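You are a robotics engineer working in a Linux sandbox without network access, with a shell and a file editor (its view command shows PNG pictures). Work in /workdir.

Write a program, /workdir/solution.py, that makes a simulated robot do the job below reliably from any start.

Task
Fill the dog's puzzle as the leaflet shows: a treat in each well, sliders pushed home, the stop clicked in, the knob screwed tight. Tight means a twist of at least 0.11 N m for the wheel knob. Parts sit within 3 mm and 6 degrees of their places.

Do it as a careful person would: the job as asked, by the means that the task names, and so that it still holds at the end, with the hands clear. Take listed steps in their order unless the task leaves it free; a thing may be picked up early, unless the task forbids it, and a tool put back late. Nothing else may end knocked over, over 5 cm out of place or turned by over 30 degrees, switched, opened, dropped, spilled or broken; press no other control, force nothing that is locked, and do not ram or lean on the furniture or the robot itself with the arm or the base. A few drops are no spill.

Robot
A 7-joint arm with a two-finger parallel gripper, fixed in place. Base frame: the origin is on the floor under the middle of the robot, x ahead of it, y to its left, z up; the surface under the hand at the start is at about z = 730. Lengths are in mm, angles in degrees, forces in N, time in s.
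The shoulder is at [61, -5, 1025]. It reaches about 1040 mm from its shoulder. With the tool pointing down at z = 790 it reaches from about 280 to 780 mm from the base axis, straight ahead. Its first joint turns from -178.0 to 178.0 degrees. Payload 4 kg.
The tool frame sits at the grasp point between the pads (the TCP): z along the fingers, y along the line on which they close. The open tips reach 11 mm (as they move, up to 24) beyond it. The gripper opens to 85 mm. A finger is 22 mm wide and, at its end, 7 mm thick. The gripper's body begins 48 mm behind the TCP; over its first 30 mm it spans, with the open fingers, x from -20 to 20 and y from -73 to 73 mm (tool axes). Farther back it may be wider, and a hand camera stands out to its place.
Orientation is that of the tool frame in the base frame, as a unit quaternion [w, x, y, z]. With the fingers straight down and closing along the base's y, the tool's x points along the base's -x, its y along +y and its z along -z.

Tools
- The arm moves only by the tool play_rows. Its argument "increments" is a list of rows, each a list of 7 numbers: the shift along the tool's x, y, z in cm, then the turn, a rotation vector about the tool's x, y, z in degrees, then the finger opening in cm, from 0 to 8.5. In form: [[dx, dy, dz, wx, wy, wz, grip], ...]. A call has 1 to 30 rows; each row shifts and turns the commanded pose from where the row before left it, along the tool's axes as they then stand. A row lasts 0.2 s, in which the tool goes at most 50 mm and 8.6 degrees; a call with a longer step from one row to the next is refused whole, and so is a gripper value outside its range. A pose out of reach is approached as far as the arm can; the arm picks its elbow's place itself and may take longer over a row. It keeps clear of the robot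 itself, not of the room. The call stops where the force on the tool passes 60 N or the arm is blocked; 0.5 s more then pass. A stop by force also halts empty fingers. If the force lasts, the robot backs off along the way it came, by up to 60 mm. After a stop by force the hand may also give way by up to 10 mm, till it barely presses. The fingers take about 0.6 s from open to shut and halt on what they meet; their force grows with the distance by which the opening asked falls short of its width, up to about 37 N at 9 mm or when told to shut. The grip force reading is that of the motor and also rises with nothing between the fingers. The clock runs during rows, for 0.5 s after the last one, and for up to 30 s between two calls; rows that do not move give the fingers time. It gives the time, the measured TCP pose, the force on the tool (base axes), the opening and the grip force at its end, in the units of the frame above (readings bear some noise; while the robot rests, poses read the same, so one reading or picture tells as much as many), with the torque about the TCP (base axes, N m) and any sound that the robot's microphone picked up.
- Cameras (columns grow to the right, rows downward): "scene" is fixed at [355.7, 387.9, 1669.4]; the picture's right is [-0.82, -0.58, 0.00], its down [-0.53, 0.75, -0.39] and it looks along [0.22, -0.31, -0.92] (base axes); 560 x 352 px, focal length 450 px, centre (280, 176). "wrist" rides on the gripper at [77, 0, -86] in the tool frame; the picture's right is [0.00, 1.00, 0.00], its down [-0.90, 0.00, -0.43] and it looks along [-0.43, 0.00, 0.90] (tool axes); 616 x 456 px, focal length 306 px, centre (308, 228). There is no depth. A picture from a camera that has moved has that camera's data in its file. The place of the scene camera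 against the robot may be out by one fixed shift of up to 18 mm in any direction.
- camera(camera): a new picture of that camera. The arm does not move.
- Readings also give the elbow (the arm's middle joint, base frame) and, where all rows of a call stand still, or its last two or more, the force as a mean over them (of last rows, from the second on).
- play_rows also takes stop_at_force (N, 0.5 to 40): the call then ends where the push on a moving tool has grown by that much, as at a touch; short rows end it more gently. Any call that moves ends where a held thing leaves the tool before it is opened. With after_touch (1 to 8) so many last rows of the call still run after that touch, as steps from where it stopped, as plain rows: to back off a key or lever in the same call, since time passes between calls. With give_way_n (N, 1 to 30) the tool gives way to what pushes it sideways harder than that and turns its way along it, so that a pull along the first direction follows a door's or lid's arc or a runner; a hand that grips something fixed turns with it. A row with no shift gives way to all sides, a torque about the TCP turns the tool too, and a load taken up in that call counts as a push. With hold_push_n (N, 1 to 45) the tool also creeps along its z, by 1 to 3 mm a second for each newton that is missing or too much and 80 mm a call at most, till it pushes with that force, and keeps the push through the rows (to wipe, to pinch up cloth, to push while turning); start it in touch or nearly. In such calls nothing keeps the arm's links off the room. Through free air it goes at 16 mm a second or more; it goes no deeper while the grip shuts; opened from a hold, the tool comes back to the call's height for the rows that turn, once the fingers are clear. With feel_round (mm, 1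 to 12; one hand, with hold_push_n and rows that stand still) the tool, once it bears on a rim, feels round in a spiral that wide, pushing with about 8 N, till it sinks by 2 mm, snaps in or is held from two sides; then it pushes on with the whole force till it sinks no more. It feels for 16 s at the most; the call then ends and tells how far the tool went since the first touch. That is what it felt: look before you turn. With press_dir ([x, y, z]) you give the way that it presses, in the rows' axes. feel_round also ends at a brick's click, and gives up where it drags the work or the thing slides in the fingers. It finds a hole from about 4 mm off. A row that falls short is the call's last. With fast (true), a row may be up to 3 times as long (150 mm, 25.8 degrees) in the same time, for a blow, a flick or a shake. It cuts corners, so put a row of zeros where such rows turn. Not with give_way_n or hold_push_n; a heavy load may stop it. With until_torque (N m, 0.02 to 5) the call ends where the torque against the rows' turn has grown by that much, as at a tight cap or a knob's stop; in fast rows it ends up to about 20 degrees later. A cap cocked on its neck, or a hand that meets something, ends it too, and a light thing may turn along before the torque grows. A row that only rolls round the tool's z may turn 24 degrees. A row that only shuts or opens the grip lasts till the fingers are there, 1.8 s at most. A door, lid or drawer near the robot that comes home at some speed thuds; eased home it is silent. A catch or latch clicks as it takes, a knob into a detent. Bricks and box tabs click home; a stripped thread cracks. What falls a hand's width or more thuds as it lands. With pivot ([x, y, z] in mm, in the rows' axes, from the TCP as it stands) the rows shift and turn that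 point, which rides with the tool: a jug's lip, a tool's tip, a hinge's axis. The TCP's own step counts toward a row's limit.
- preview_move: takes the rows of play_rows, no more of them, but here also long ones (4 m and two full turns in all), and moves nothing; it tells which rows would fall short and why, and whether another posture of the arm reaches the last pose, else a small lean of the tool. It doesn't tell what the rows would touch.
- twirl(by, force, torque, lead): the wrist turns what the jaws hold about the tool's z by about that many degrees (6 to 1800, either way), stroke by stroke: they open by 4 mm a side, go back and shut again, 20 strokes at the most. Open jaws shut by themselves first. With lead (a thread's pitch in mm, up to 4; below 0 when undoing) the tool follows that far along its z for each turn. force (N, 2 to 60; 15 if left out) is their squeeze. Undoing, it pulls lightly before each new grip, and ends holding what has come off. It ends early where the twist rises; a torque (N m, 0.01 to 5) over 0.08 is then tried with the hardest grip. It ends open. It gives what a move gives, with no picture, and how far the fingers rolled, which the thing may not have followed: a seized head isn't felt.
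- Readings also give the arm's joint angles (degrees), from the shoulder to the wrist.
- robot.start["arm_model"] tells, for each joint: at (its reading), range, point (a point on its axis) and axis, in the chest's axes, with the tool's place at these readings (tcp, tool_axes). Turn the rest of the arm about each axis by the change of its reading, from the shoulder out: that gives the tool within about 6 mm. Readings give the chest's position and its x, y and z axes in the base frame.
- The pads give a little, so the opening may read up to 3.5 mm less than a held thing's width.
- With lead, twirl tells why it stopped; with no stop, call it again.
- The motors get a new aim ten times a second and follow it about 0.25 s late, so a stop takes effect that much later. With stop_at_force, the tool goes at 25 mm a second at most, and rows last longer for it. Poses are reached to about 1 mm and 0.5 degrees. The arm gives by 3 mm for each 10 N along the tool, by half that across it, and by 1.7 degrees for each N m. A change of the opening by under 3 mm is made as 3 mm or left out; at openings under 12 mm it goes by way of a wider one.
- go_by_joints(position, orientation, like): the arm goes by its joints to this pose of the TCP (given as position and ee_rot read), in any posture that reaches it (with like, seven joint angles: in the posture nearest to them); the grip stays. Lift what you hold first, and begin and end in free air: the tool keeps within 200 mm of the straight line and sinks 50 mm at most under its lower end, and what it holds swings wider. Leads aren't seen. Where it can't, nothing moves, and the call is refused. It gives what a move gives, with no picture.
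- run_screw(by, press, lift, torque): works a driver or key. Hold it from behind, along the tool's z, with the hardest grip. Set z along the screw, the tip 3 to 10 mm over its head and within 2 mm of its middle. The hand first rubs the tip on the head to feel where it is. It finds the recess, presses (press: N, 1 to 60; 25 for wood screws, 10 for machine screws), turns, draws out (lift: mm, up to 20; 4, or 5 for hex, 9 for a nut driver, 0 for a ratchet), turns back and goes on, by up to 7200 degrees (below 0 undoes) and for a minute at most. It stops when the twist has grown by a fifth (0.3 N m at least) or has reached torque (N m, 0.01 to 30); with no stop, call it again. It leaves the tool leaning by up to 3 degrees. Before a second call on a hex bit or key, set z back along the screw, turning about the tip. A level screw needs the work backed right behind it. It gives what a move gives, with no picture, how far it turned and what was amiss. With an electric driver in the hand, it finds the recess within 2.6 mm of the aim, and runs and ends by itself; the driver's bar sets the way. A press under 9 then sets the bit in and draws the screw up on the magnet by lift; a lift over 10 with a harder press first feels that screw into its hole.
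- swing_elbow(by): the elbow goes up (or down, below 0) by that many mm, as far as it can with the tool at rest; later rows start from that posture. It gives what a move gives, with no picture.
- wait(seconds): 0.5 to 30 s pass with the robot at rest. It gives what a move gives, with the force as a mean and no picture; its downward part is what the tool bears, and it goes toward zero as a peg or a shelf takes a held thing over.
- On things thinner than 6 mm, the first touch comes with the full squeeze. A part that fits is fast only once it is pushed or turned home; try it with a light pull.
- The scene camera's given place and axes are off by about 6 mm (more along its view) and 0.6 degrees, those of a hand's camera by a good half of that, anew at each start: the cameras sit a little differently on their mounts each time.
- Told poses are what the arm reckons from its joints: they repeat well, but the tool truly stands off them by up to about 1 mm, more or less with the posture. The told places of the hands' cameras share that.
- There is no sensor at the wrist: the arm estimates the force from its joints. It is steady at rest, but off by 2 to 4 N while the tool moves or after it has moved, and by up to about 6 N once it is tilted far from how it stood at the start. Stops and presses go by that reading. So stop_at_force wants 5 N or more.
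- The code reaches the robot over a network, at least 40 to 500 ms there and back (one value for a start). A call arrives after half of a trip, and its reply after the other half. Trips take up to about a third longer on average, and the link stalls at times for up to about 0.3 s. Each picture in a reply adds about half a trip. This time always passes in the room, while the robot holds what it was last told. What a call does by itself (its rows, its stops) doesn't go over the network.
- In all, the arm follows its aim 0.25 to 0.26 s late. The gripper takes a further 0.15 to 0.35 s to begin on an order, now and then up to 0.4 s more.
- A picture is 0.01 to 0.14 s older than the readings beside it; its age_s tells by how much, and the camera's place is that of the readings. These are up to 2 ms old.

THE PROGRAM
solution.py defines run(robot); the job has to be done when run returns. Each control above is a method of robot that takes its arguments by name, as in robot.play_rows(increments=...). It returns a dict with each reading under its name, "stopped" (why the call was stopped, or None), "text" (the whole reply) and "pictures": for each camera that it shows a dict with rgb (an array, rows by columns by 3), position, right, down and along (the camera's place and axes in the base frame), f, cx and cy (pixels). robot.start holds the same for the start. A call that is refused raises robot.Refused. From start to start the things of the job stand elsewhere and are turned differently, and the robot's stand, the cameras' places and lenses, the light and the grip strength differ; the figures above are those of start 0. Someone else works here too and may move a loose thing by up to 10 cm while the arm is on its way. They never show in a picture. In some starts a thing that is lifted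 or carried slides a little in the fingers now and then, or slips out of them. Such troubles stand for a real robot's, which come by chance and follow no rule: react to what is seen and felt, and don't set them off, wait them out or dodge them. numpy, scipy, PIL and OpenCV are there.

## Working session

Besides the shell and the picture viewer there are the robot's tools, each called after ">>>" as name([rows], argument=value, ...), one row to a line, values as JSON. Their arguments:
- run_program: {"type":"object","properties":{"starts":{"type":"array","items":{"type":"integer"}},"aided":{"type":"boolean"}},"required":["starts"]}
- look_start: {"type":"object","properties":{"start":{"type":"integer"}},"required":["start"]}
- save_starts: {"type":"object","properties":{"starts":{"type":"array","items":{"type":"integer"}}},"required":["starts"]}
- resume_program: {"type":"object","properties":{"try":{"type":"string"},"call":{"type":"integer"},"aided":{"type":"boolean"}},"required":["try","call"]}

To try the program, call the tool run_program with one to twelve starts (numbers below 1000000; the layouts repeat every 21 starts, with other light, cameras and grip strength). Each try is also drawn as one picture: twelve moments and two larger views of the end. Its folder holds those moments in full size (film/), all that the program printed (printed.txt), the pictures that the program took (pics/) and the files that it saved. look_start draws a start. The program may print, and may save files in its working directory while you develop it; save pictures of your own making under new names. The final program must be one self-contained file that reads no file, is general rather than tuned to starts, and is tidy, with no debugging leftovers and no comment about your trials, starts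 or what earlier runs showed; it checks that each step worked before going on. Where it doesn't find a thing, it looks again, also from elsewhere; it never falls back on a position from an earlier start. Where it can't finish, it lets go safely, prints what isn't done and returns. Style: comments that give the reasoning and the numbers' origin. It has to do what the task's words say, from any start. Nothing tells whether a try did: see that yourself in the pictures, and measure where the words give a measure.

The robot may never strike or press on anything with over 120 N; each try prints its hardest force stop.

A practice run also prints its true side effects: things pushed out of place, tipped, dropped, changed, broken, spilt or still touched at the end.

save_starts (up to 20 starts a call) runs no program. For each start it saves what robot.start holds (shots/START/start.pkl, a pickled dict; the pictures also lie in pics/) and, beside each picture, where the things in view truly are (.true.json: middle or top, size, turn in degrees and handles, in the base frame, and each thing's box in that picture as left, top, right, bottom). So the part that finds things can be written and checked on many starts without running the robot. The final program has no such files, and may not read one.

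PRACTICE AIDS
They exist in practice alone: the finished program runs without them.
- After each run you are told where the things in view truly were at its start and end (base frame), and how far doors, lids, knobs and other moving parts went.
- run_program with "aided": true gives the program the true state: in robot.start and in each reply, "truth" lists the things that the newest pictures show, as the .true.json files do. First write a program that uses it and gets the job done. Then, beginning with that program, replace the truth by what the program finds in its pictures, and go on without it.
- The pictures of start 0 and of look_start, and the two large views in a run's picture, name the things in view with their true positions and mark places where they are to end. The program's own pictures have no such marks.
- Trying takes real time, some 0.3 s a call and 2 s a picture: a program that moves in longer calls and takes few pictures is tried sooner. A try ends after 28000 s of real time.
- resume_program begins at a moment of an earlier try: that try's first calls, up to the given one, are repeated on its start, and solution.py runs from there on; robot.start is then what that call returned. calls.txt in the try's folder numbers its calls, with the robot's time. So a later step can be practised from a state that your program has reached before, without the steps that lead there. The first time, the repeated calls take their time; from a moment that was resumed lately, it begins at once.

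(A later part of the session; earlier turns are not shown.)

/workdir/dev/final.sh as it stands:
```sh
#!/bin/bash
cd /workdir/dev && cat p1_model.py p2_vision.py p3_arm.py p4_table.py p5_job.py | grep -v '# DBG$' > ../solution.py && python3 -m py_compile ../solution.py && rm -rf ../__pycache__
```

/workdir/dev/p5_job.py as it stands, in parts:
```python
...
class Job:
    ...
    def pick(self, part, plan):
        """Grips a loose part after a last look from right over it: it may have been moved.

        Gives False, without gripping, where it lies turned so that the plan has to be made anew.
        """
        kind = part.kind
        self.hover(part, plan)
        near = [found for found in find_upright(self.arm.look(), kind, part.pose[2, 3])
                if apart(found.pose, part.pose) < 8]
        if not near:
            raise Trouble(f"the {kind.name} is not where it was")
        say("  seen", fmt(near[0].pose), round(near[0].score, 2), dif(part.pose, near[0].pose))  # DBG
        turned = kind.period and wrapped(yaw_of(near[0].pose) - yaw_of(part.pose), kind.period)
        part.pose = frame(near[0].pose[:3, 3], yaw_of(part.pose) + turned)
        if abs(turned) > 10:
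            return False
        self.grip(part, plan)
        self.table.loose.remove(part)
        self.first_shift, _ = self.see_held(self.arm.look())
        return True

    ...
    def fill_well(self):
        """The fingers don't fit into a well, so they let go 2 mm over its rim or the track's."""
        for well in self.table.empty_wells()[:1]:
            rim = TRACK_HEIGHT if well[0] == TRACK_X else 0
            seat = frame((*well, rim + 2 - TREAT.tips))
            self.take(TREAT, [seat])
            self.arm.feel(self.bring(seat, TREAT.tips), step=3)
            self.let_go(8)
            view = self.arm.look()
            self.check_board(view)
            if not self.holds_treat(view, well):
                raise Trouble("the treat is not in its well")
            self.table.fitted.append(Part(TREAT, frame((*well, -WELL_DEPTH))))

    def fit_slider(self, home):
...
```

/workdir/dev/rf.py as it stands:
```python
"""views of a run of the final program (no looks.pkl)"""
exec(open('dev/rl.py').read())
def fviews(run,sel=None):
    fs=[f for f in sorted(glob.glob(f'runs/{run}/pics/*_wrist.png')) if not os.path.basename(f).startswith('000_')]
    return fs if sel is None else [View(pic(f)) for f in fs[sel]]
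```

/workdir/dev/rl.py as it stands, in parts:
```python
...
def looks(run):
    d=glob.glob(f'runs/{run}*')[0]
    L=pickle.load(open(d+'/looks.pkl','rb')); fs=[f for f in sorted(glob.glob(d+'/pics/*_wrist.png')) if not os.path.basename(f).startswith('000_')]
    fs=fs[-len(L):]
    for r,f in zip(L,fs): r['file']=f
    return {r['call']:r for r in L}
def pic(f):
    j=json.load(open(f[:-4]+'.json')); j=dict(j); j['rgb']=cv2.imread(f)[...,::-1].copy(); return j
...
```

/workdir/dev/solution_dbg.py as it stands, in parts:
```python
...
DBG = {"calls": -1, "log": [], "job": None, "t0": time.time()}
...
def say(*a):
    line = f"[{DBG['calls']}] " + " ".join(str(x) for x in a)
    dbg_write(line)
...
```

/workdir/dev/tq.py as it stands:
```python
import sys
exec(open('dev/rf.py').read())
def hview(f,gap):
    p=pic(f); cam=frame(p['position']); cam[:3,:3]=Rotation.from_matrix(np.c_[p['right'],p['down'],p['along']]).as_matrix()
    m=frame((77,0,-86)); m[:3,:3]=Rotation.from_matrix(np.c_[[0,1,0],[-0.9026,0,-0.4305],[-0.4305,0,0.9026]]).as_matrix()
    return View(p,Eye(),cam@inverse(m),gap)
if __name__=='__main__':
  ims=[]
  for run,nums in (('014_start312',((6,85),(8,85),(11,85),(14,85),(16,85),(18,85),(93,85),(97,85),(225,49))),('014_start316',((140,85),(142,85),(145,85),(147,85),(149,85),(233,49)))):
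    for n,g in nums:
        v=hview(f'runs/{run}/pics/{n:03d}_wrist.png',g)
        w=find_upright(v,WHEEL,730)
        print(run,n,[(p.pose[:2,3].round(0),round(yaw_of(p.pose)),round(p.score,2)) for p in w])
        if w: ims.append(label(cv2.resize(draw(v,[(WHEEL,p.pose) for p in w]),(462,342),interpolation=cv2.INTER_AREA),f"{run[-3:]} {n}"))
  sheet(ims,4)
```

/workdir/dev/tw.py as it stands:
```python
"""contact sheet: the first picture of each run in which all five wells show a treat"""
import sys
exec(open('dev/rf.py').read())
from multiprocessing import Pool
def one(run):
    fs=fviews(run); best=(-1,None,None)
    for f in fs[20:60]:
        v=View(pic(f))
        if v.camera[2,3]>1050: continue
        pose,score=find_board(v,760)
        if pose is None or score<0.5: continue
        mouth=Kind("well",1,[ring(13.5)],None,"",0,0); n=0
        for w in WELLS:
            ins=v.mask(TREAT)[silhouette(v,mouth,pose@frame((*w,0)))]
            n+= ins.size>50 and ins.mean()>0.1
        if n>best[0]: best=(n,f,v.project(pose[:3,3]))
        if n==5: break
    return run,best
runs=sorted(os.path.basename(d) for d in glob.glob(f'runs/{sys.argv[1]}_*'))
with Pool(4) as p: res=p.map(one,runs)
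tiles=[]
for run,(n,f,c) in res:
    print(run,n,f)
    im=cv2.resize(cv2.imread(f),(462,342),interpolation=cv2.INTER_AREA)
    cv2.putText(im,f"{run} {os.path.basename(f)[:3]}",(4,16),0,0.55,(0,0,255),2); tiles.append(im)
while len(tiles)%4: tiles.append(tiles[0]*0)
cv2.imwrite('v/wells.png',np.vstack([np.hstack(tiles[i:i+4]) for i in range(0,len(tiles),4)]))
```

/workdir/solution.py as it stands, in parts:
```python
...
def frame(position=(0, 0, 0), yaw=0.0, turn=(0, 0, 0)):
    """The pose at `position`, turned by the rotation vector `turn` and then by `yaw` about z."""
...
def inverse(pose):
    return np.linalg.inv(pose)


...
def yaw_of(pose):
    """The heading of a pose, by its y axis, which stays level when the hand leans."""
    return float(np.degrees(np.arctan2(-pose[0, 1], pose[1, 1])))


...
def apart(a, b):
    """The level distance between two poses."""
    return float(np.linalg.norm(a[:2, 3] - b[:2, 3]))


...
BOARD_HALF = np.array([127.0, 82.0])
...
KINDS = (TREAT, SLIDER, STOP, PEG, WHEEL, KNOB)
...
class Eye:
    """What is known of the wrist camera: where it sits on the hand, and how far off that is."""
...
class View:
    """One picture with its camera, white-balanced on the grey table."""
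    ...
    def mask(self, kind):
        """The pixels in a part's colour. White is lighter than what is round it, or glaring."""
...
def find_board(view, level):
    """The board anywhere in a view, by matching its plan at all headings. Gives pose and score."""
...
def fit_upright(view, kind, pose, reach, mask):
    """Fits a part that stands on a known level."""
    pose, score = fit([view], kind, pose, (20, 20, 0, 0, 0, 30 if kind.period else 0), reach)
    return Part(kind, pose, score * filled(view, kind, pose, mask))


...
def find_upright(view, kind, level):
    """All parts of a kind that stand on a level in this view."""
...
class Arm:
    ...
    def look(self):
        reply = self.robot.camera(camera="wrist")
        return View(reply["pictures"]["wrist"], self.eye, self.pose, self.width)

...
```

View /workdir/v/a.png

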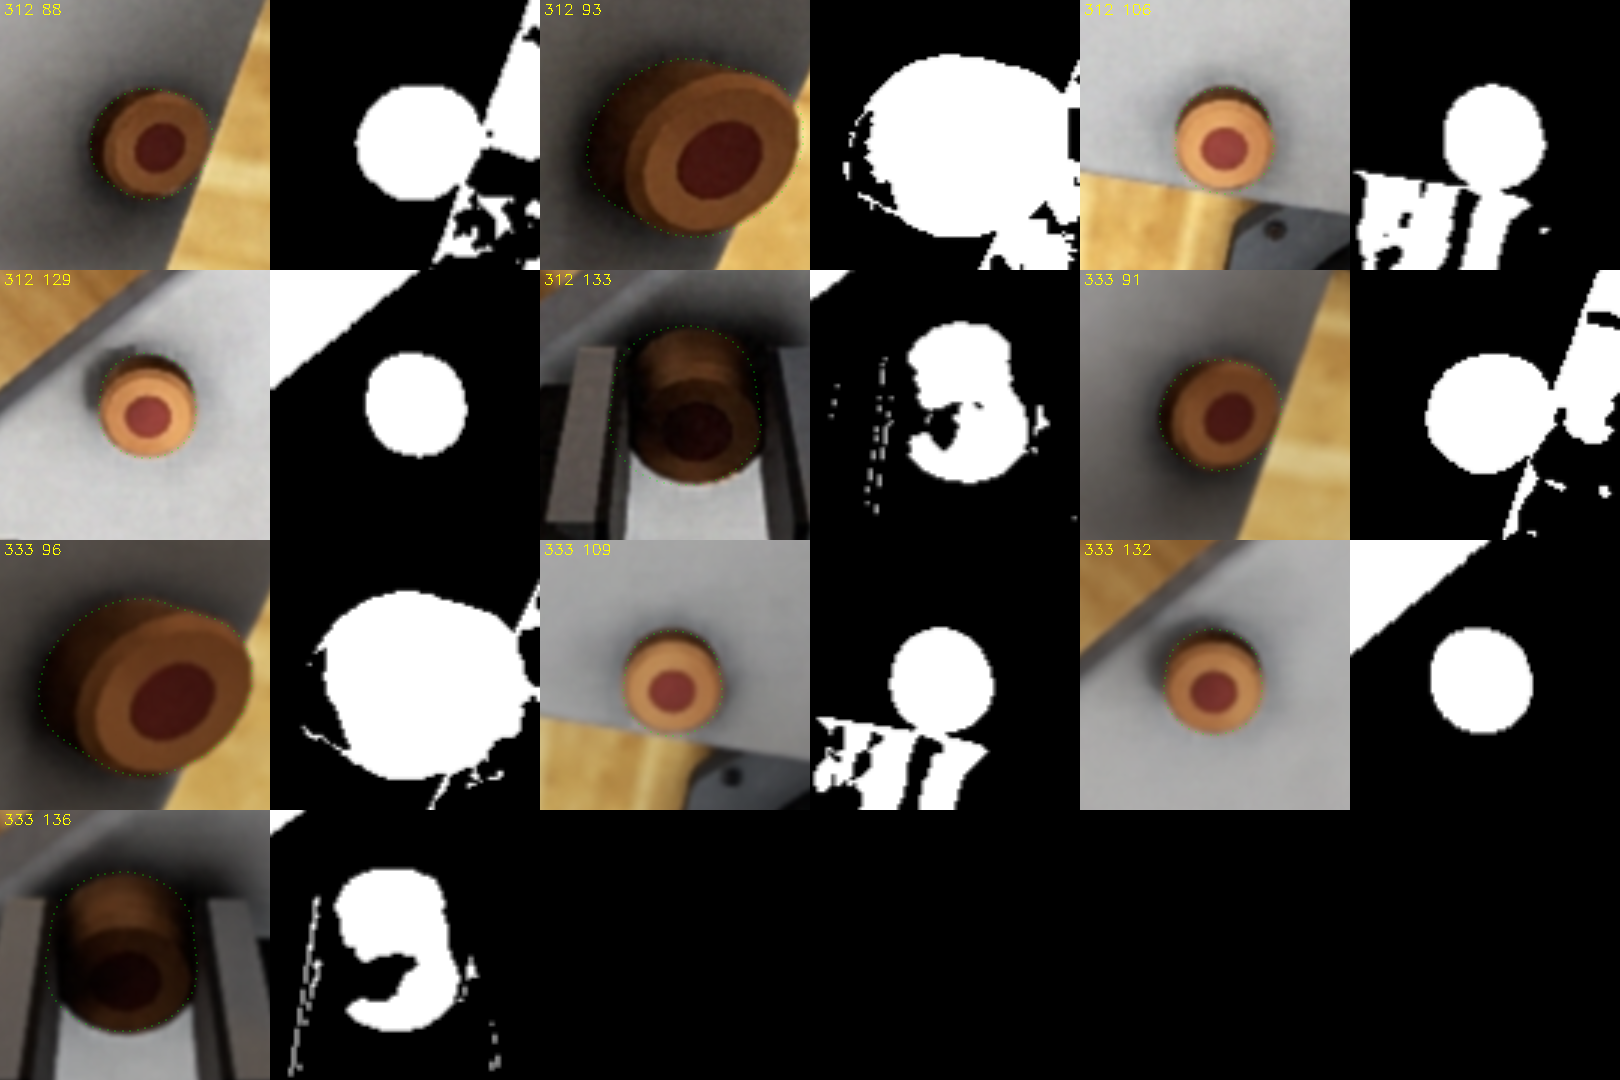

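```bash
cd /workdir && python3 - <<'E'
p='dev/p5_job.py'; s=open(p).read()
old='''        near = [found for found in find_upright(self.arm.look(), kind, part.pose[2, 3])
                if apart(found.pose, part.pose) < 8]
'''
new='''        view = self.arm.look()
        # At the table's edge a part's colour can run into the floor's, so its place is tried too.
        fits = [*find_upright(view, kind, part.pose[2, 3]),
                fit_upright(view, kind, part.pose, 4, view.mask(kind))]
        near = [found for found in fits if found.score > 0.65 and apart(found.pose, part.pose) < 8]
'''
assert s.count(old)==1
open(p,'w').write(s.replace(old,new))
E
bash dev/final.sh; diff dev/solution_v015.py solution.py; awk 'length>100' solution.py | wc -l
cat > dev/tfp.py <<'E'
"""the direct fit on places where no such part stands, in hover views of all runs of a batch"""
exec(open('dev/rl.py').read())
from multiprocessing import Pool
def one(d):
    L=looks(os.path.basename(d)); eye=Eye(); eye.error=L[max(L)]['error']; rng=np.random.default_rng(0); out=[]
    for c,r in L.items():
        if r.get('held') or not r.get('loose') or r['tool'][2,3]>880: continue
        v=View(pic(r['file']),eye,r['tool'],r['gap'])
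        for kind in KINDS:
            m=v.mask(kind)
            for _ in range(3):
                spot=frame((*(r['tool'][:2,3]+rng.uniform(-70,70,2)),730),rng.uniform(0,360))
                if any(apart(spot,p)<kind.radius+25 for n,p in r['loose'] if n==kind.name): continue
                if (abs((inverse(r['board'])@spot)[:2,3])<BOARD_HALF+10).all(): continue
                f=fit_upright(v,kind,spot,4,m); out.append((kind.name,f.score>0.65 and apart(f.pose,spot)<8))
    return out
with Pool(4) as p: res=sum(p.map(one,sorted(glob.glob('runs/011_*'))),[])
for k in K: print(k,sum(bool(b) for n,b in res if n==k),'false of',sum(n==k for n,b in res))
E
timeout 500 python3 dev/tfp.py
```

```text
1187,1188c1187,1191
<         near = [found for found in find_upright(self.arm.look(), kind, part.pose[2, 3])
<                 if apart(found.pose, part.pose) < 8]
---
>         view = self.arm.look()
>         # At the table's edge a part's colour can run into the floor's, so its place is tried too.
>         fits = [*find_upright(view, kind, part.pose[2, 3]),
>                 fit_upright(view, kind, part.pose, 4, view.mask(kind))]
>         near = [found for found in fits if found.score > 0.65 and apart(found.pose, part.pose) < 8]
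0
treat 0 false of 386
slider 0 false of 410
stop 0 false of 457
cover peg 0 false of 432
wheel 0 false of 435
knob 0 false of 453
```

```bash
cd /workdir && cp solution.py dev/solution_v016.py && md5sum solution.py && grep -c "DBG\|say(\|open(" solution.py
```

```text
15be6c25d49ad1044c88a496c99d8e7b  solution.py
0
```

>>> run_program(starts=[336,337,338,339,340,341,342,343,344,351,354,375])

```text
start 336: the program ran to its end; ended at 466 s after 208 calls; force stops 0; side effects: none; picture: runs/016_start336/film.png
truly, at the start (base frame, mm): dog puzzle board middle [662.0, 123.0, 760.0], turned 78.0 degrees; round dog treat middle [499.0, 340.0, 736.0], turned -91.0 degrees; round dog treat middle [512.0, 130.0, 736.0], turned 179.0 degrees; round dog treat middle [523.0, -20.0, 736.0], turned 41.0 degrees; round dog treat middle [451.0, 265.0, 736.0], turned 41.0 degrees; round dog treat middle [454.0, 336.0, 736.0], turned 35.0 degrees; window wheel middle [686.0, 360.0, 741.0], turned -15.0 degrees; slider middle [427.0, -57.0, 744.0], turned 90.0 degrees; slider middle [428.0, 63.0, 744.0], turned 31.0 degrees; cover peg middle [608.0, -103.0, 753.0], turned 71.0 degrees; wheel knob middle [516.0, 240.0, 739.0], turned 70.0 degrees; track stop middle [708.0, -147.0, 744.0], turned 151.0 degrees
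truly, at the end (base frame, mm): dog puzzle board middle [662.0, 123.0, 760.0], turned 78.0 degrees; window wheel middle [648.0, 58.0, 771.0], turned 77.0 degrees; slider middle [653.0, 159.0, 774.0], turned 78.0 degrees; slider middle [618.0, 166.0, 774.0], turned 78.0 degrees; cover peg middle [652.0, 225.0, 775.0], turned 79.0 degrees; wheel knob middle [648.0, 58.0, 792.0], turned -69.0 degrees; track stop middle [710.0, 147.0, 774.0], turned 150.0 degrees; puzzle leaflet middle [898.0, 158.0, 863.0], turned -92.0 degrees
The puzzle is filled and the knob is tight.

start 337: the program ran to its end; ended at 527 s after 237 calls; force stops 0; side effects: none; picture: runs/016_start337/film.png
truly, at the start (base frame, mm): dog puzzle board middle [665.0, 209.0, 760.0], turned -180.0 degrees; round dog treat middle [553.0, 419.0, 736.0], turned 21.0 degrees; round dog treat middle [603.0, 389.0, 736.0], turned 4.0 degrees; round dog treat middle [581.0, 340.0, 736.0], turned 19.0 degrees; round dog treat middle [459.0, 278.0, 736.0], turned 164.0 degrees; round dog treat middle [564.0, 466.0, 736.0], turned 112.0 degrees; window wheel middle [733.0, 395.0, 741.0], turned -51.0 degrees; slider middle [520.0, -57.0, 744.0], turned -10.0 degrees; slider middle [510.0, -133.0, 744.0], turned -135.0 degrees; cover peg middle [601.0, 7.0, 753.0], turned 171.0 degrees; wheel knob middle [543.0, 82.0, 739.0], turned -158.0 degrees; track stop middle [723.0, -22.0, 744.0], turned -41.0 degrees
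truly, at the end (base frame, mm): dog puzzle board middle [665.0, 208.0, 760.0], turned 180.0 degrees; window wheel middle [731.0, 208.0, 771.0], turned -179.0 degrees; slider middle [630.0, 157.0, 774.0], turned 0.0 degrees; slider middle [630.0, 193.0, 774.0], turned 180.0 degrees; cover peg middle [567.0, 179.0, 775.0], turned -159.0 degrees; wheel knob middle [731.0, 208.0, 792.0], turned 101.0 degrees; track stop middle [631.0, 251.0, 774.0], turned -42.0 degrees; puzzle leaflet middle [943.0, 79.0, 863.0], turned -82.0 degrees; capacitor middle [695.0, 528.0, 777.0], turned -70.0 degrees; small valve middle [631.0, 537.0, 767.0], turned -90.0 degrees; small valve middle [575.0, 537.0, 767.0], turned -90.0 degrees; tall valve middle [695.0, 597.0, 791.0], turned -120.0 degrees; small valve middle [631.0, 593.0, 767.0], turned -90.0 degrees; valve block middle [635.0, 597.0, 739.0], turned -90.0 degrees
Looking again: stopped in row 3: the held thing left the tool; the commanded pose is now the measured one
The puzzle is filled and the knob is tight.

start 338: the program ran to its end; ended at 470 s after 204 calls; force stops 0; side effects: none; picture: runs/016_start338/film.png
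truly, at the start (base frame, mm): dog puzzle board middle [722.0, 118.0, 760.0], turned -99.0 degrees; round dog treat middle [540.0, 367.0, 736.0], turned 22.0 degrees; round dog treat middle [510.0, 476.0, 736.0], turned -165.0 degrees; round dog treat middle [518.0, 163.0, 736.0], turned 180.0 degrees; round dog treat middle [486.0, 309.0, 736.0], turned 155.0 degrees; round dog treat middle [492.0, 232.0, 736.0], turned 161.0 degrees; window wheel middle [700.0, 363.0, 741.0], turned 159.0 degrees; slider middle [774.0, -89.0, 744.0], turned 149.0 degrees; slider middle [563.0, 20.0, 744.0], turned 155.0 degrees; cover peg middle [562.0, 107.0, 753.0], turned 93.0 degrees; wheel knob middle [570.0, 179.0, 739.0], turned 33.0 degrees; track stop middle [489.0, -69.0, 744.0], turned -84.0 degrees; small valve middle [575.0, 487.0, 767.0], turned -90.0 degrees; small valve middle [631.0, 487.0, 767.0], turned -90.0 degrees; capacitor middle [695.0, 478.0, 777.0], turned -70.0 degrees; pilot bulb middle [573.0, 545.0, 753.0], turned -90.0 degrees
truly, at the end (base frame, mm): dog puzzle board middle [722.0, 119.0, 760.0], turned -99.0 degrees; window wheel middle [732.0, 184.0, 771.0], turned -99.0 degrees; slider middle [732.0, 83.0, 774.0], turned 82.0 degrees; slider middle [767.0, 78.0, 774.0], turned -99.0 degrees; cover peg middle [737.0, 18.0, 775.0], turned 134.0 degrees; wheel knob middle [732.0, 184.0, 792.0], turned -142.0 degrees; track stop middle [674.0, 91.0, 774.0], turned -62.0 degrees; puzzle leaflet middle [958.0, 80.0, 863.0], turned -89.0 degrees; capacitor middle [695.0, 478.0, 777.0], turned -70.0 degrees; small valve middle [631.0, 487.0, 767.0], turned -90.0 degrees; small valve middle [575.0, 487.0, 767.0], turned -90.0 degrees; tall valve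 middle [695.0, 547.0, 791.0], turned -120.0 degrees; small valve middle [631.0, 543.0, 767.0], turned -90.0 degrees; valve block middle [635.0, 547.0, 739.0], turned -90.0 degrees
The puzzle is filled and the knob is tight.

start 339: the program ran to its end; ended at 496 s after 205 calls; force stops 0; side effects: none; picture: runs/016_start339/film.png
truly, at the start (base frame, mm): dog puzzle board middle [545.0, -23.0, 760.0], turned 0.0 degrees; round dog treat middle [378.0, 13.0, 736.0], turned 168.0 degrees; round dog treat middle [535.0, 203.0, 736.0], turned -28.0 degrees; round dog treat middle [464.0, 137.0, 736.0], turned -99.0 degrees; round dog treat middle [395.0, 195.0, 736.0], turned 145.0 degrees; round dog treat middle [354.0, 230.0, 736.0], turned 83.0 degrees; window wheel middle [534.0, 325.0, 741.0], turned 6.0 degrees; slider middle [383.0, 109.0, 744.0], turned -164.0 degrees; slider middle [375.0, -95.0, 744.0], turned -125.0 degrees; cover peg middle [618.0, -196.0, 753.0], turned 114.0 degrees; wheel knob middle [668.0, 150.0, 739.0], turned 73.0 degrees; track stop middle [502.0, -187.0, 744.0], turned 98.0 degrees; puzzle leaflet middle [817.0, 54.0, 863.0], turned -90.0 degrees
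truly, at the end (base frame, mm): dog puzzle board middle [545.0, -23.0, 760.0], turned 0.0 degrees; window wheel middle [479.0, -22.0, 771.0], turned 0.0 degrees; slider middle [579.0, -7.0, 774.0], turned 180.0 degrees; slider middle [580.0, 29.0, 774.0], turned 180.0 degrees; cover peg middle [644.0, 8.0, 775.0], turned 24.0 degrees; wheel knob middle [479.0, -23.0, 792.0], turned -111.0 degrees; track stop middle [579.0, -65.0, 774.0], turned 117.0 degrees; puzzle leaflet middle [817.0, 54.0, 863.0], turned -90.0 degrees
The puzzle is filled and the knob is tight.

start 340: the program ran to its end; ended at 561 s after 255 calls; force stops 0; side effects: none; picture: runs/016_start340/film.png
truly, at the start (base frame, mm): dog puzzle board middle [568.0, 203.0, 760.0], turned -88.0 degrees; round dog treat middle [470.0, 391.0, 736.0], turned 63.0 degrees; round dog treat middle [388.0, 171.0, 736.0], turned -165.0 degrees; round dog treat middle [373.0, 377.0, 736.0], turned 78.0 degrees; round dog treat middle [375.0, 486.0, 736.0], turned 72.0 degrees; round dog treat middle [513.0, 448.0, 736.0], turned -149.0 degrees; window wheel middle [618.0, 427.0, 741.0], turned -41.0 degrees; slider middle [704.0, 155.0, 744.0], turned 180.0 degrees; slider middle [543.0, -61.0, 744.0], turned -50.0 degrees; cover peg middle [722.0, -62.0, 753.0], turned 4.0 degrees; wheel knob middle [433.0, 446.0, 739.0], turned -158.0 degrees; track stop middle [434.0, 42.0, 744.0], turned 33.0 degrees
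truly, at the end (base frame, mm): dog puzzle board middle [568.0, 203.0, 760.0], turned -88.0 degrees; window wheel middle [566.0, 268.0, 771.0], turned -89.0 degrees; slider middle [621.0, 170.0, 774.0], turned 92.0 degrees; slider middle [585.0, 169.0, 774.0], turned -88.0 degrees; cover peg middle [602.0, 106.0, 775.0], turned -14.0 degrees; wheel knob middle [566.0, 269.0, 792.0], turned 65.0 degrees; track stop middle [527.0, 167.0, 774.0], turned 45.0 degrees; puzzle leaflet middle [852.0, 268.0, 863.0], turned -93.0 degrees; capacitor middle [595.0, 578.0, 777.0], turned -70.0 degrees; small valve middle [531.0, 587.0, 767.0], turned -90.0 degrees; small valve middle [475.0, 587.0, 767.0], turned -90.0 degrees; tall valve middle [595.0, 647.0, 791.0], turned -120.0 degrees; small valve middle [531.0, 643.0, 767.0], turned -90.0 degrees; pilot bulb middle [473.0, 645.0, 753.0], turned -90.0 degrees; valve block middle [535.0, 647.0, 739.0], turned -90.0 degrees
Looking again: the fingers did not close on the slider
Looking again: the slider has slid in the fingers
The puzzle is filled and the knob is tight.

start 341: the program ran to its end; ended at 490 s after 236 calls; force stops 0; side effects: none; picture: runs/016_start341/film.png
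truly, at the start (base frame, mm): dog puzzle board middle [506.0, 185.0, 760.0], turned -176.0 degrees; round dog treat middle [386.0, 322.0, 736.0], turned -55.0 degrees; round dog treat middle [460.0, 410.0, 736.0], turned -37.0 degrees; round dog treat middle [389.0, 394.0, 736.0], turned -3.0 degrees; round dog treat middle [697.0, 185.0, 736.0], turned -29.0 degrees; round dog treat middle [437.0, 347.0, 736.0], turned 147.0 degrees; window wheel middle [610.0, 416.0, 741.0], turned -157.0 degrees; slider middle [685.0, 88.0, 744.0], turned 121.0 degrees; slider middle [586.0, -4.0, 744.0], turned 133.0 degrees; cover peg middle [479.0, -58.0, 753.0], turned -149.0 degrees; wheel knob middle [723.0, 291.0, 739.0], turned -143.0 degrees; track stop middle [494.0, 18.0, 744.0], turned -150.0 degrees; small valve middle [475.0, 537.0, 767.0], turned -90.0 degrees; pilot bulb middle [473.0, 595.0, 753.0], turned -90.0 degrees
truly, at the end (base frame, mm): dog puzzle board middle [506.0, 185.0, 760.0], turned -176.0 degrees; window wheel middle [572.0, 190.0, 771.0], turned -176.0 degrees; slider middle [476.0, 131.0, 774.0], turned -176.0 degrees; slider middle [474.0, 167.0, 774.0], turned -176.0 degrees; cover peg middle [411.0, 149.0, 775.0], turned -85.0 degrees; wheel knob middle [572.0, 190.0, 792.0], turned 57.0 degrees; track stop middle [469.0, 225.0, 774.0], turned -126.0 degrees; puzzle leaflet middle [866.0, 220.0, 863.0], turned -92.0 degrees; capacitor middle [595.0, 528.0, 777.0], turned -70.0 degrees; small valve middle [531.0, 537.0, 767.0], turned -90.0 degrees; small valve middle [475.0, 537.0, 767.0], turned -90.0 degrees; tall valve middle [595.0, 597.0, 791.0], turned -120.0 degrees; small valve middle [531.0, 593.0, 767.0], turned -90.0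 degrees
Looking again: the fingers did not close on the treat
The puzzle is filled and the knob is tight.

start 342: the program ran to its end; ended at 602 s after 236 calls; force stops 0; side effects: none; picture: runs/016_start342/film.png
truly, at the start (base frame, mm): dog puzzle board middle [718.0, 151.0, 760.0], turned -99.0 degrees; round dog treat middle [513.0, 464.0, 736.0], turned -176.0 degrees; round dog treat middle [537.0, 177.0, 736.0], turned 146.0 degrees; round dog treat middle [468.0, 399.0, 736.0], turned -38.0 degrees; round dog treat middle [512.0, 224.0, 736.0], turned 24.0 degrees; round dog treat middle [571.0, 120.0, 736.0], turned -58.0 degrees; window wheel middle [653.0, 422.0, 741.0], turned 10.0 degrees; slider middle [776.0, -51.0, 744.0], turned 22.0 degrees; slider middle [546.0, 59.0, 744.0], turned -69.0 degrees; cover peg middle [589.0, -68.0, 753.0], turned -116.0 degrees; wheel knob middle [471.0, 300.0, 739.0], turned 25.0 degrees; track stop middle [729.0, -120.0, 744.0], turned -31.0 degrees
truly, at the end (base frame, mm): dog puzzle board middle [718.0, 151.0, 760.0], turned -99.0 degrees; window wheel middle [728.0, 217.0, 771.0], turned -99.0 degrees; slider middle [728.0, 115.0, 774.0], turned -99.0 degrees; slider middle [764.0, 109.0, 774.0], turned -99.0 degrees; cover peg middle [731.0, 50.0, 775.0], turned -116.0 degrees; wheel knob middle [728.0, 216.0, 792.0], turned -108.0 degrees; track stop middle [670.0, 124.0, 774.0], turned -10.0 degrees; puzzle leaflet middle [942.0, 212.0, 863.0], turned -91.0 degrees; capacitor middle [695.0, 528.0, 777.0], turned -70.0 degrees; small valve middle [631.0, 537.0, 767.0], turned -90.0 degrees; small valve middle [575.0, 537.0, 767.0], turned -90.0 degrees; tall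 valve middle [695.0, 597.0, 791.0], turned -120.0 degrees; small valve middle [631.0, 593.0, 767.0], turned -90.0 degrees
Looking again: the slider has slid in the fingers
The puzzle is filled and the knob is tight.

start 343: the program ran to its end; ended at 519 s after 205 calls; force stops 0; side effects: none; picture: runs/016_start343/film.png
truly, at the start (base frame, mm): dog puzzle board middle [527.0, 202.0, 760.0], turned -99.0 degrees; round dog treat middle [424.0, 385.0, 736.0], turned -102.0 degrees; round dog treat middle [476.0, 387.0, 736.0], turned 29.0 degrees; round dog treat middle [404.0, 523.0, 736.0], turned 157.0 degrees; round dog treat middle [685.0, 348.0, 736.0], turned 116.0 degrees; round dog treat middle [380.0, 300.0, 736.0], turned 115.0 degrees; window wheel middle [597.0, 449.0, 741.0], turned -27.0 degrees; slider middle [708.0, 87.0, 744.0], turned -167.0 degrees; slider middle [696.0, 3.0, 744.0], turned -99.0 degrees; cover peg middle [503.0, 18.0, 753.0], turned 150.0 degrees; wheel knob middle [376.0, 213.0, 739.0], turned 124.0 degrees; track stop middle [379.0, 43.0, 744.0], turned 128.0 degrees; puzzle leaflet middle [862.0, 204.0, 863.0], turned -91.0 degrees
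truly, at the end (base frame, mm): dog puzzle board middle [527.0, 202.0, 760.0], turned -99.0 degrees; window wheel middle [538.0, 267.0, 771.0], turned -99.0 degrees; slider middle [572.0, 159.0, 774.0], turned -99.0 degrees; slider middle [537.0, 166.0, 774.0], turned -99.0 degrees; cover peg middle [541.0, 99.0, 775.0], turned 121.0 degrees; wheel knob middle [537.0, 267.0, 792.0], turned 0.0 degrees; track stop middle [479.0, 175.0, 774.0], turned 139.0 degrees; puzzle leaflet middle [862.0, 204.0, 863.0], turned -91.0 degrees; capacitor middle [595.0, 578.0, 777.0], turned -70.0 degrees; small valve middle [531.0, 587.0, 767.0], turned -90.0 degrees; small valve middle [475.0, 587.0, 767.0], turned -90.0 degrees; tall valve middle [595.0, 647.0, 791.0], turned -120.0 degrees; small valve middle [531.0, 643.0, 767.0], turned -90.0 degrees; pilot bulb middle [473.0, 645.0, 753.0], turned -90.0 degrees; valve block middle [535.0, 647.0, 739.0], turned -90.0 degrees
The puzzle is filled and the knob is tight.

start 344: the program ran to its end; ended at 525 s after 234 calls; force stops 0; side effects: none; picture: runs/016_start344/film.png
truly, at the start (base frame, mm): dog puzzle board middle [625.0, 65.0, 760.0], turned -90.0 degrees; round dog treat middle [441.0, 113.0, 736.0], turned -161.0 degrees; round dog treat middle [452.0, 171.0, 736.0], turned -81.0 degrees; round dog treat middle [426.0, 264.0, 736.0], turned 40.0 degrees; round dog treat middle [504.0, 120.0, 736.0], turned -13.0 degrees; round dog treat middle [743.0, 184.0, 736.0], turned 13.0 degrees; window wheel middle [646.0, 316.0, 741.0], turned -174.0 degrees; slider middle [470.0, -132.0, 744.0], turned -137.0 degrees; slider middle [488.0, 23.0, 744.0], turned -62.0 degrees;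 cover peg middle [546.0, -153.0, 753.0], turned 138.0 degrees; wheel knob middle [514.0, 328.0, 739.0], turned 12.0 degrees; track stop middle [417.0, -22.0, 744.0], turned -27.0 degrees; small valve middle [525.0, 437.0, 767.0], turned -90.0 degrees
truly, at the end (base frame, mm): dog puzzle board middle [625.0, 65.0, 760.0], turned -90.0 degrees; window wheel middle [625.0, 132.0, 771.0], turned -89.0 degrees; slider middle [640.0, 31.0, 774.0], turned -90.0 degrees; slider middle [677.0, 31.0, 774.0], turned -90.0 degrees; cover peg middle [655.0, -33.0, 775.0], turned 148.0 degrees; wheel knob middle [625.0, 131.0, 792.0], turned -123.0 degrees; track stop middle [583.0, 31.0, 774.0], turned -18.0 degrees; capacitor middle [645.0, 428.0, 777.0], turned -70.0 degrees; puzzle leaflet middle [896.0, -42.0, 863.0], turned -96.0 degrees; small valve middle [581.0, 437.0, 767.0], turned -90.0 degrees; small valve middle [525.0, 437.0, 767.0], turned -90.0 degrees; valve block middle [585.0, 497.0, 739.0], turned -90.0 degrees
Looking again: the slider has slid in the fingers
The puzzle is filled and the knob is tight.

start 351: the program ran to its end; ended at 467 s after 205 calls; force stops 0; side effects: none; picture: runs/016_start351/film.png
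truly, at the start (base frame, mm): dog puzzle board middle [728.0, 156.0, 760.0], turned -96.0 degrees; round dog treat middle [665.0, 367.0, 736.0], turned -167.0 degrees; round dog treat middle [567.0, 78.0, 736.0], turned 126.0 degrees; round dog treat middle [556.0, 447.0, 736.0], turned 10.0 degrees; round dog treat middle [605.0, 434.0, 736.0], turned 57.0 degrees; round dog treat middle [574.0, 131.0, 736.0], turned -174.0 degrees; window wheel middle [767.0, 399.0, 741.0], turned 176.0 degrees; slider middle [748.0, -66.0, 744.0], turned -176.0 degrees; slider middle [840.0, -18.0, 744.0], turned 71.0 degrees; cover peg middle [567.0, -22.0, 753.0], turned 6.0 degrees; wheel knob middle [586.0, 309.0, 739.0], turned -92.0 degrees; track stop middle [524.0, 237.0, 744.0], turned -45.0 degrees
truly, at the end (base frame, mm): dog puzzle board middle [726.0, 158.0, 760.0], turned -97.0 degrees; window wheel middle [734.0, 223.0, 771.0], turned -96.0 degrees; slider middle [773.0, 118.0, 774.0], turned 83.0 degrees; slider middle [737.0, 123.0, 774.0], turned 83.0 degrees; cover peg middle [745.0, 57.0, 775.0], turned -39.0 degrees; wheel knob middle [734.0, 223.0, 792.0], turned 108.0 degrees; track stop middle [680.0, 129.0, 774.0], turned -61.0 degrees; puzzle leaflet middle [1016.0, 211.0, 863.0], turned -87.0 degrees; capacitor middle [745.0, 528.0, 777.0], turned -70.0 degrees; small valve middle [681.0, 537.0, 767.0], turned -90.0 degrees; small valve middle [625.0, 537.0, 767.0], turned -90.0 degrees; tall valve middle [745.0, 597.0, 791.0], turned -120.0 degrees; small valve middle [681.0, 593.0, 767.0], turned -90.0 degrees; valve block middle [685.0, 597.0, 739.0], turned -90.0 degrees
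The puzzle is filled and the knob is tight.

start 354: the program ran to its end; ended at 536 s after 255 calls; force stops 0; side effects: none; picture: runs/016_start354/film.png
truly, at the start (base frame, mm): dog puzzle board middle [735.0, 88.0, 760.0], turned -90.0 degrees; round dog treat middle [613.0, 345.0, 736.0], turned -131.0 degrees; round dog treat middle [605.0, 124.0, 736.0], turned 147.0 degrees; round dog treat middle [565.0, 370.0, 736.0], turned 133.0 degrees; round dog treat middle [493.0, 319.0, 736.0], turned -180.0 degrees; round dog treat middle [598.0, 175.0, 736.0], turned -75.0 degrees; window wheel middle [795.0, 325.0, 741.0], turned 81.0 degrees; slider middle [528.0, 94.0, 744.0], turned 83.0 degrees; slider middle [669.0, -97.0, 744.0], turned -131.0 degrees; cover peg middle [599.0, -8.0, 753.0], turned 15.0 degrees; wheel knob middle [551.0, 258.0, 739.0], turned -3.0 degrees; track stop middle [563.0, -217.0, 744.0], turned -175.0 degrees
truly, at the end (base frame, mm): dog puzzle board middle [735.0, 88.0, 760.0], turned -90.0 degrees; window wheel middle [734.0, 154.0, 771.0], turned -90.0 degrees; slider middle [751.0, 53.0, 774.0], turned 90.0 degrees; slider middle [787.0, 54.0, 774.0], turned -90.0 degrees; cover peg middle [766.0, -9.0, 775.0], turned 45.0 degrees; wheel knob middle [735.0, 154.0, 792.0], turned -135.0 degrees; track stop middle [692.0, 54.0, 774.0], turned 123.0 degrees; puzzle leaflet middle [985.0, -6.0, 863.0], turned -78.0 degrees; capacitor middle [745.0, 428.0, 777.0], turned -70.0 degrees; small valve middle [681.0, 437.0, 767.0], turned -90.0 degrees; small valve middle [625.0, 437.0, 767.0], turned -90.0 degrees; tall valve middle [745.0, 497.0, 791.0], turned -120.0 degrees; small valve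 middle [681.0, 493.0, 767.0], turned -90.0 degrees; valve block middle [685.0, 497.0, 739.0], turned -90.0 degrees; pilot bulb middle [623.0, 495.0, 753.0], turned -90.0 degrees; output valve middle [679.0, 562.0, 782.0], turned -105.0 degrees
Looking again: the fingers did not close on the treat
Looking again: the wheel is not home
The puzzle is filled and the knob is tight.

start 375: the program ran to its end; ended at 548 s after 261 calls; force stops 0; side effects: none; picture: runs/016_start375/film.png
truly, at the start (base frame, mm): dog puzzle board middle [735.0, 88.0, 760.0], turned -90.0 degrees; round dog treat middle [613.0, 345.0, 736.0], turned -131.0 degrees; round dog treat middle [605.0, 124.0, 736.0], turned 147.0 degrees; round dog treat middle [565.0, 370.0, 736.0], turned 133.0 degrees; round dog treat middle [493.0, 319.0, 736.0], turned -180.0 degrees; round dog treat middle [598.0, 175.0, 736.0], turned -75.0 degrees; window wheel middle [795.0, 325.0, 741.0], turned 81.0 degrees; slider middle [528.0, 94.0, 744.0], turned 83.0 degrees; slider middle [669.0, -97.0, 744.0], turned -131.0 degrees; cover peg middle [599.0, -8.0, 753.0], turned 15.0 degrees; wheel knob middle [551.0, 258.0, 739.0], turned -3.0 degrees; track stop middle [563.0, -217.0, 744.0], turned -175.0 degrees; small valve middle [625.0, 437.0, 767.0], turned -90.0 degrees
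truly, at the end (base frame, mm): dog puzzle board middle [716.0, 65.0, 760.0], turned -92.0 degrees; window wheel middle [718.0, 131.0, 771.0], turned -91.0 degrees; slider middle [730.0, 30.0, 774.0], turned 88.0 degrees; slider middle [767.0, 29.0, 774.0], turned -92.0 degrees; cover peg middle [743.0, -35.0, 775.0], turned -47.0 degrees; wheel knob middle [718.0, 131.0, 792.0], turned -148.0 degrees; track stop middle [673.0, 32.0, 774.0], turned 123.0 degrees; puzzle leaflet middle [985.0, -6.0, 863.0], turned -78.0 degrees; capacitor middle [745.0, 428.0, 777.0], turned -70.0 degrees; small valve middle [681.0, 437.0, 767.0], turned -90.0 degrees; small valve middle [625.0, 437.0, 767.0], turned -90.0 degrees; tall valve middle [745.0, 497.0, 791.0], turned -120.0 degrees; small valve middle [681.0, 493.0, 767.0], turned -90.0 degrees; pilot bulb middle [623.0, 495.0, 753.0], turned -90.0 degrees; valve block middle [685.0, 497.0, 739.0], turned -90.0 degrees
Looking again: the board is not where it was
Looking again: the wheel is not home
The puzzle is filled and the knob is tight.
```

```bash
cd /workdir && md5sum solution.py runs/016_start375/solution.py && python3 - <<'E'
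import numpy as np
R={336:((662,123,78),(648,58,77),(618,166),(653,159),(652,225),(648,58),(710,147)),
337:((665,208,180),(731,208,181),(630,157),(630,193),(567,179),(731,208),(631,251)),
338:((722,119,-99),(732,184,-99),(767,78),(732,83),(737,18),(732,184),(674,91)),
339:((545,-23,0),(479,-22,0),(580,29),(579,-7),(644,8),(479,-23),(579,-65)),
340:((568,203,-88),(566,268,-89),(621,170),(585,169),(602,106),(566,269),(527,167)),
341:((506,185,-176),(572,190,-176),(476,131),(474,167),(411,149),(572,190),(469,225)),
342:((718,151,-99),(728,217,-99),(764,109),(728,115),(731,50),(728,216),(670,124)),
343:((527,202,-99),(538,267,-99),(572,159),(537,166),(541,99),(537,267),(479,175)),
344:((625,65,-90),(625,132,-89),(677,31),(640,31),(655,-33),(625,131),(583,31)),
351:((726,158,-97),(734,223,-96),(773,118),(737,123),(745,57),(734,223),(680,129)),
354:((735,88,-90),(734,154,-90),(787,54),(751,53),(766,-9),(735,154),(692,54)),
375:((716,65,-92),(718,131,-91),(767,29),(730,30),(743,-35),(718,131),(673,32))}
H=[(-66,0),(34,51.5),(34,15.5),(98,30),(-66,0),(34,-42.5)]
for s,(b,*P) in R.items():
    a=np.radians(b[2]); M=np.array([[np.cos(a),np.sin(a)],[-np.sin(a),np.cos(a)]])
    print(s,[round(float(np.linalg.norm(M@(np.array(p[:2])-b[:2])-h)),1) for p,h in zip(P,H)],'wheel turn',P[0][2]-b[2])
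E
for s in 337 340 341 342 344 354 375; do echo $s $(grep "go_by_joints" runs/016_start$s/calls.txt | tr '\n' ';'); done
cat > dev/tb.py <<'E'
__name__='x'
exec(open('dev/tq.py').read())
from multiprocessing import Pool
run='016_start375'
calls=[l.split() for l in open(f'runs/{run}/calls.txt')]
cams=[c for c in calls if c[3]=='camera'][1:]; fs=fviews(run)[-len(cams):]
def one(f):
    p=pic(f); v=hview(f,60); b,s=find_board(v,760)
    return f"cam {np.round(p['position'])} board {None if b is None else (b[:2,3].round(0),round(yaw_of(b),1))} {s:.2f}"
with Pool(4) as P: out=P.map(one,fs)
for c,f,o in zip(cams,fs,out):
    if float(o.split()[-1])>0.5: print(c[0],c[1],os.path.basename(f)[:3],o)
E
timeout 400 python3 dev/tb.py
```

```text
15be6c25d49ad1044c88a496c99d8e7b  solution.py
15be6c25d49ad1044c88a496c99d8e7b  runs/016_start375/solution.py
336 [0.5, 1.2, 1.0, 1.0, 0.5, 0.8] wheel turn -1
337 [0.0, 1.1, 1.1, 1.0, 0.0, 0.5] wheel turn 1
338 [0.4, 0.8, 0.0, 0.9, 0.4, 1.3] wheel turn 0
339 [1.0, 1.1, 0.5, 1.4, 0.0, 0.5] wheel turn 0
340 [1.0, 0.9, 0.6, 0.6, 0.3, 0.6] wheel turn -1
341 [0.4, 0.4, 0.9, 1.0, 0.4, 0.1] wheel turn 0
342 [0.9, 0.6, 0.0, 1.4, 0.4, 0.7] wheel turn 0
343 [0.7, 1.5, 0.0, 1.5, 0.4, 0.7] wheel turn 0
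344 [1.0, 0.5, 0.5, 0.0, 0.0, 0.5] wheel turn 1
351 [0.5, 0.0, 0.7, 1.2, 0.5, 0.5] wheel turn 1
354 [1.0, 0.5, 1.1, 1.4, 0.0, 0.5] wheel turn 0
375 [0.3, 0.8, 0.6, 1.1, 0.3, 0.8] wheel turn 1
337 3 5.1 s go_by_joints;181 268.9 s go_by_joints;
340 3 5.3 s go_by_joints;109 165.8 s go_by_joints;155 248.8 s go_by_joints;
341 3 5.8 s go_by_joints;94 132.7 s go_by_joints;
342 3 6.8 s go_by_joints;133 241.5 s go_by_joints;
344 3 5.1 s go_by_joints;133 205.5 s go_by_joints;
354 3 5.0 s go_by_joints;94 135.5 s go_by_joints;210 309.7 s go_by_joints;
375 3 4.3 s go_by_joints;41 72.6 s go_by_joints;216 318.1 s go_by_joints;Traceback (most recent call last):
  File "/workdir/dev/tb.py", line 10, in <module>
    with Pool(4) as P: out=P.map(one,fs)
                           ~~~~~^^^^^^^^
    return self._map_async(func, iterable, mapstar, chunksize).get()
           ~~~~~~~~~~~~~~~~~~~~~~~~~~~~~~~~~~~~~~~~~~~~~~~~~~~~~~~^^
    raise self._value
    put(task)
    ~~~^^^^^^
    self._send_bytes(_ForkingPickler.dumps(obj))
                     ~~~~~~~~~~~~~~~~~~~~~^^^^^
    cls(buf, protocol).dump(obj)
    ~~~~~~~~~~~~~~~~~~~~~~~^^^^^
_pickle.PicklingError: Can't pickle <function one at 0x7f55b06937e0>: import of module 'x' failed
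```

```bash
cd /workdir && timeout 500 python3 dev/tw.py 016 | cut -d' ' -f1,2 | tr '\n' ';'
```

```text
016_start336 5;016_start337 5;016_start338 5;016_start339 5;016_start340 5;016_start341 5;016_start342 5;016_start343 5;016_start344 5;016_start351 5;016_start354 5;016_start375 5;
```

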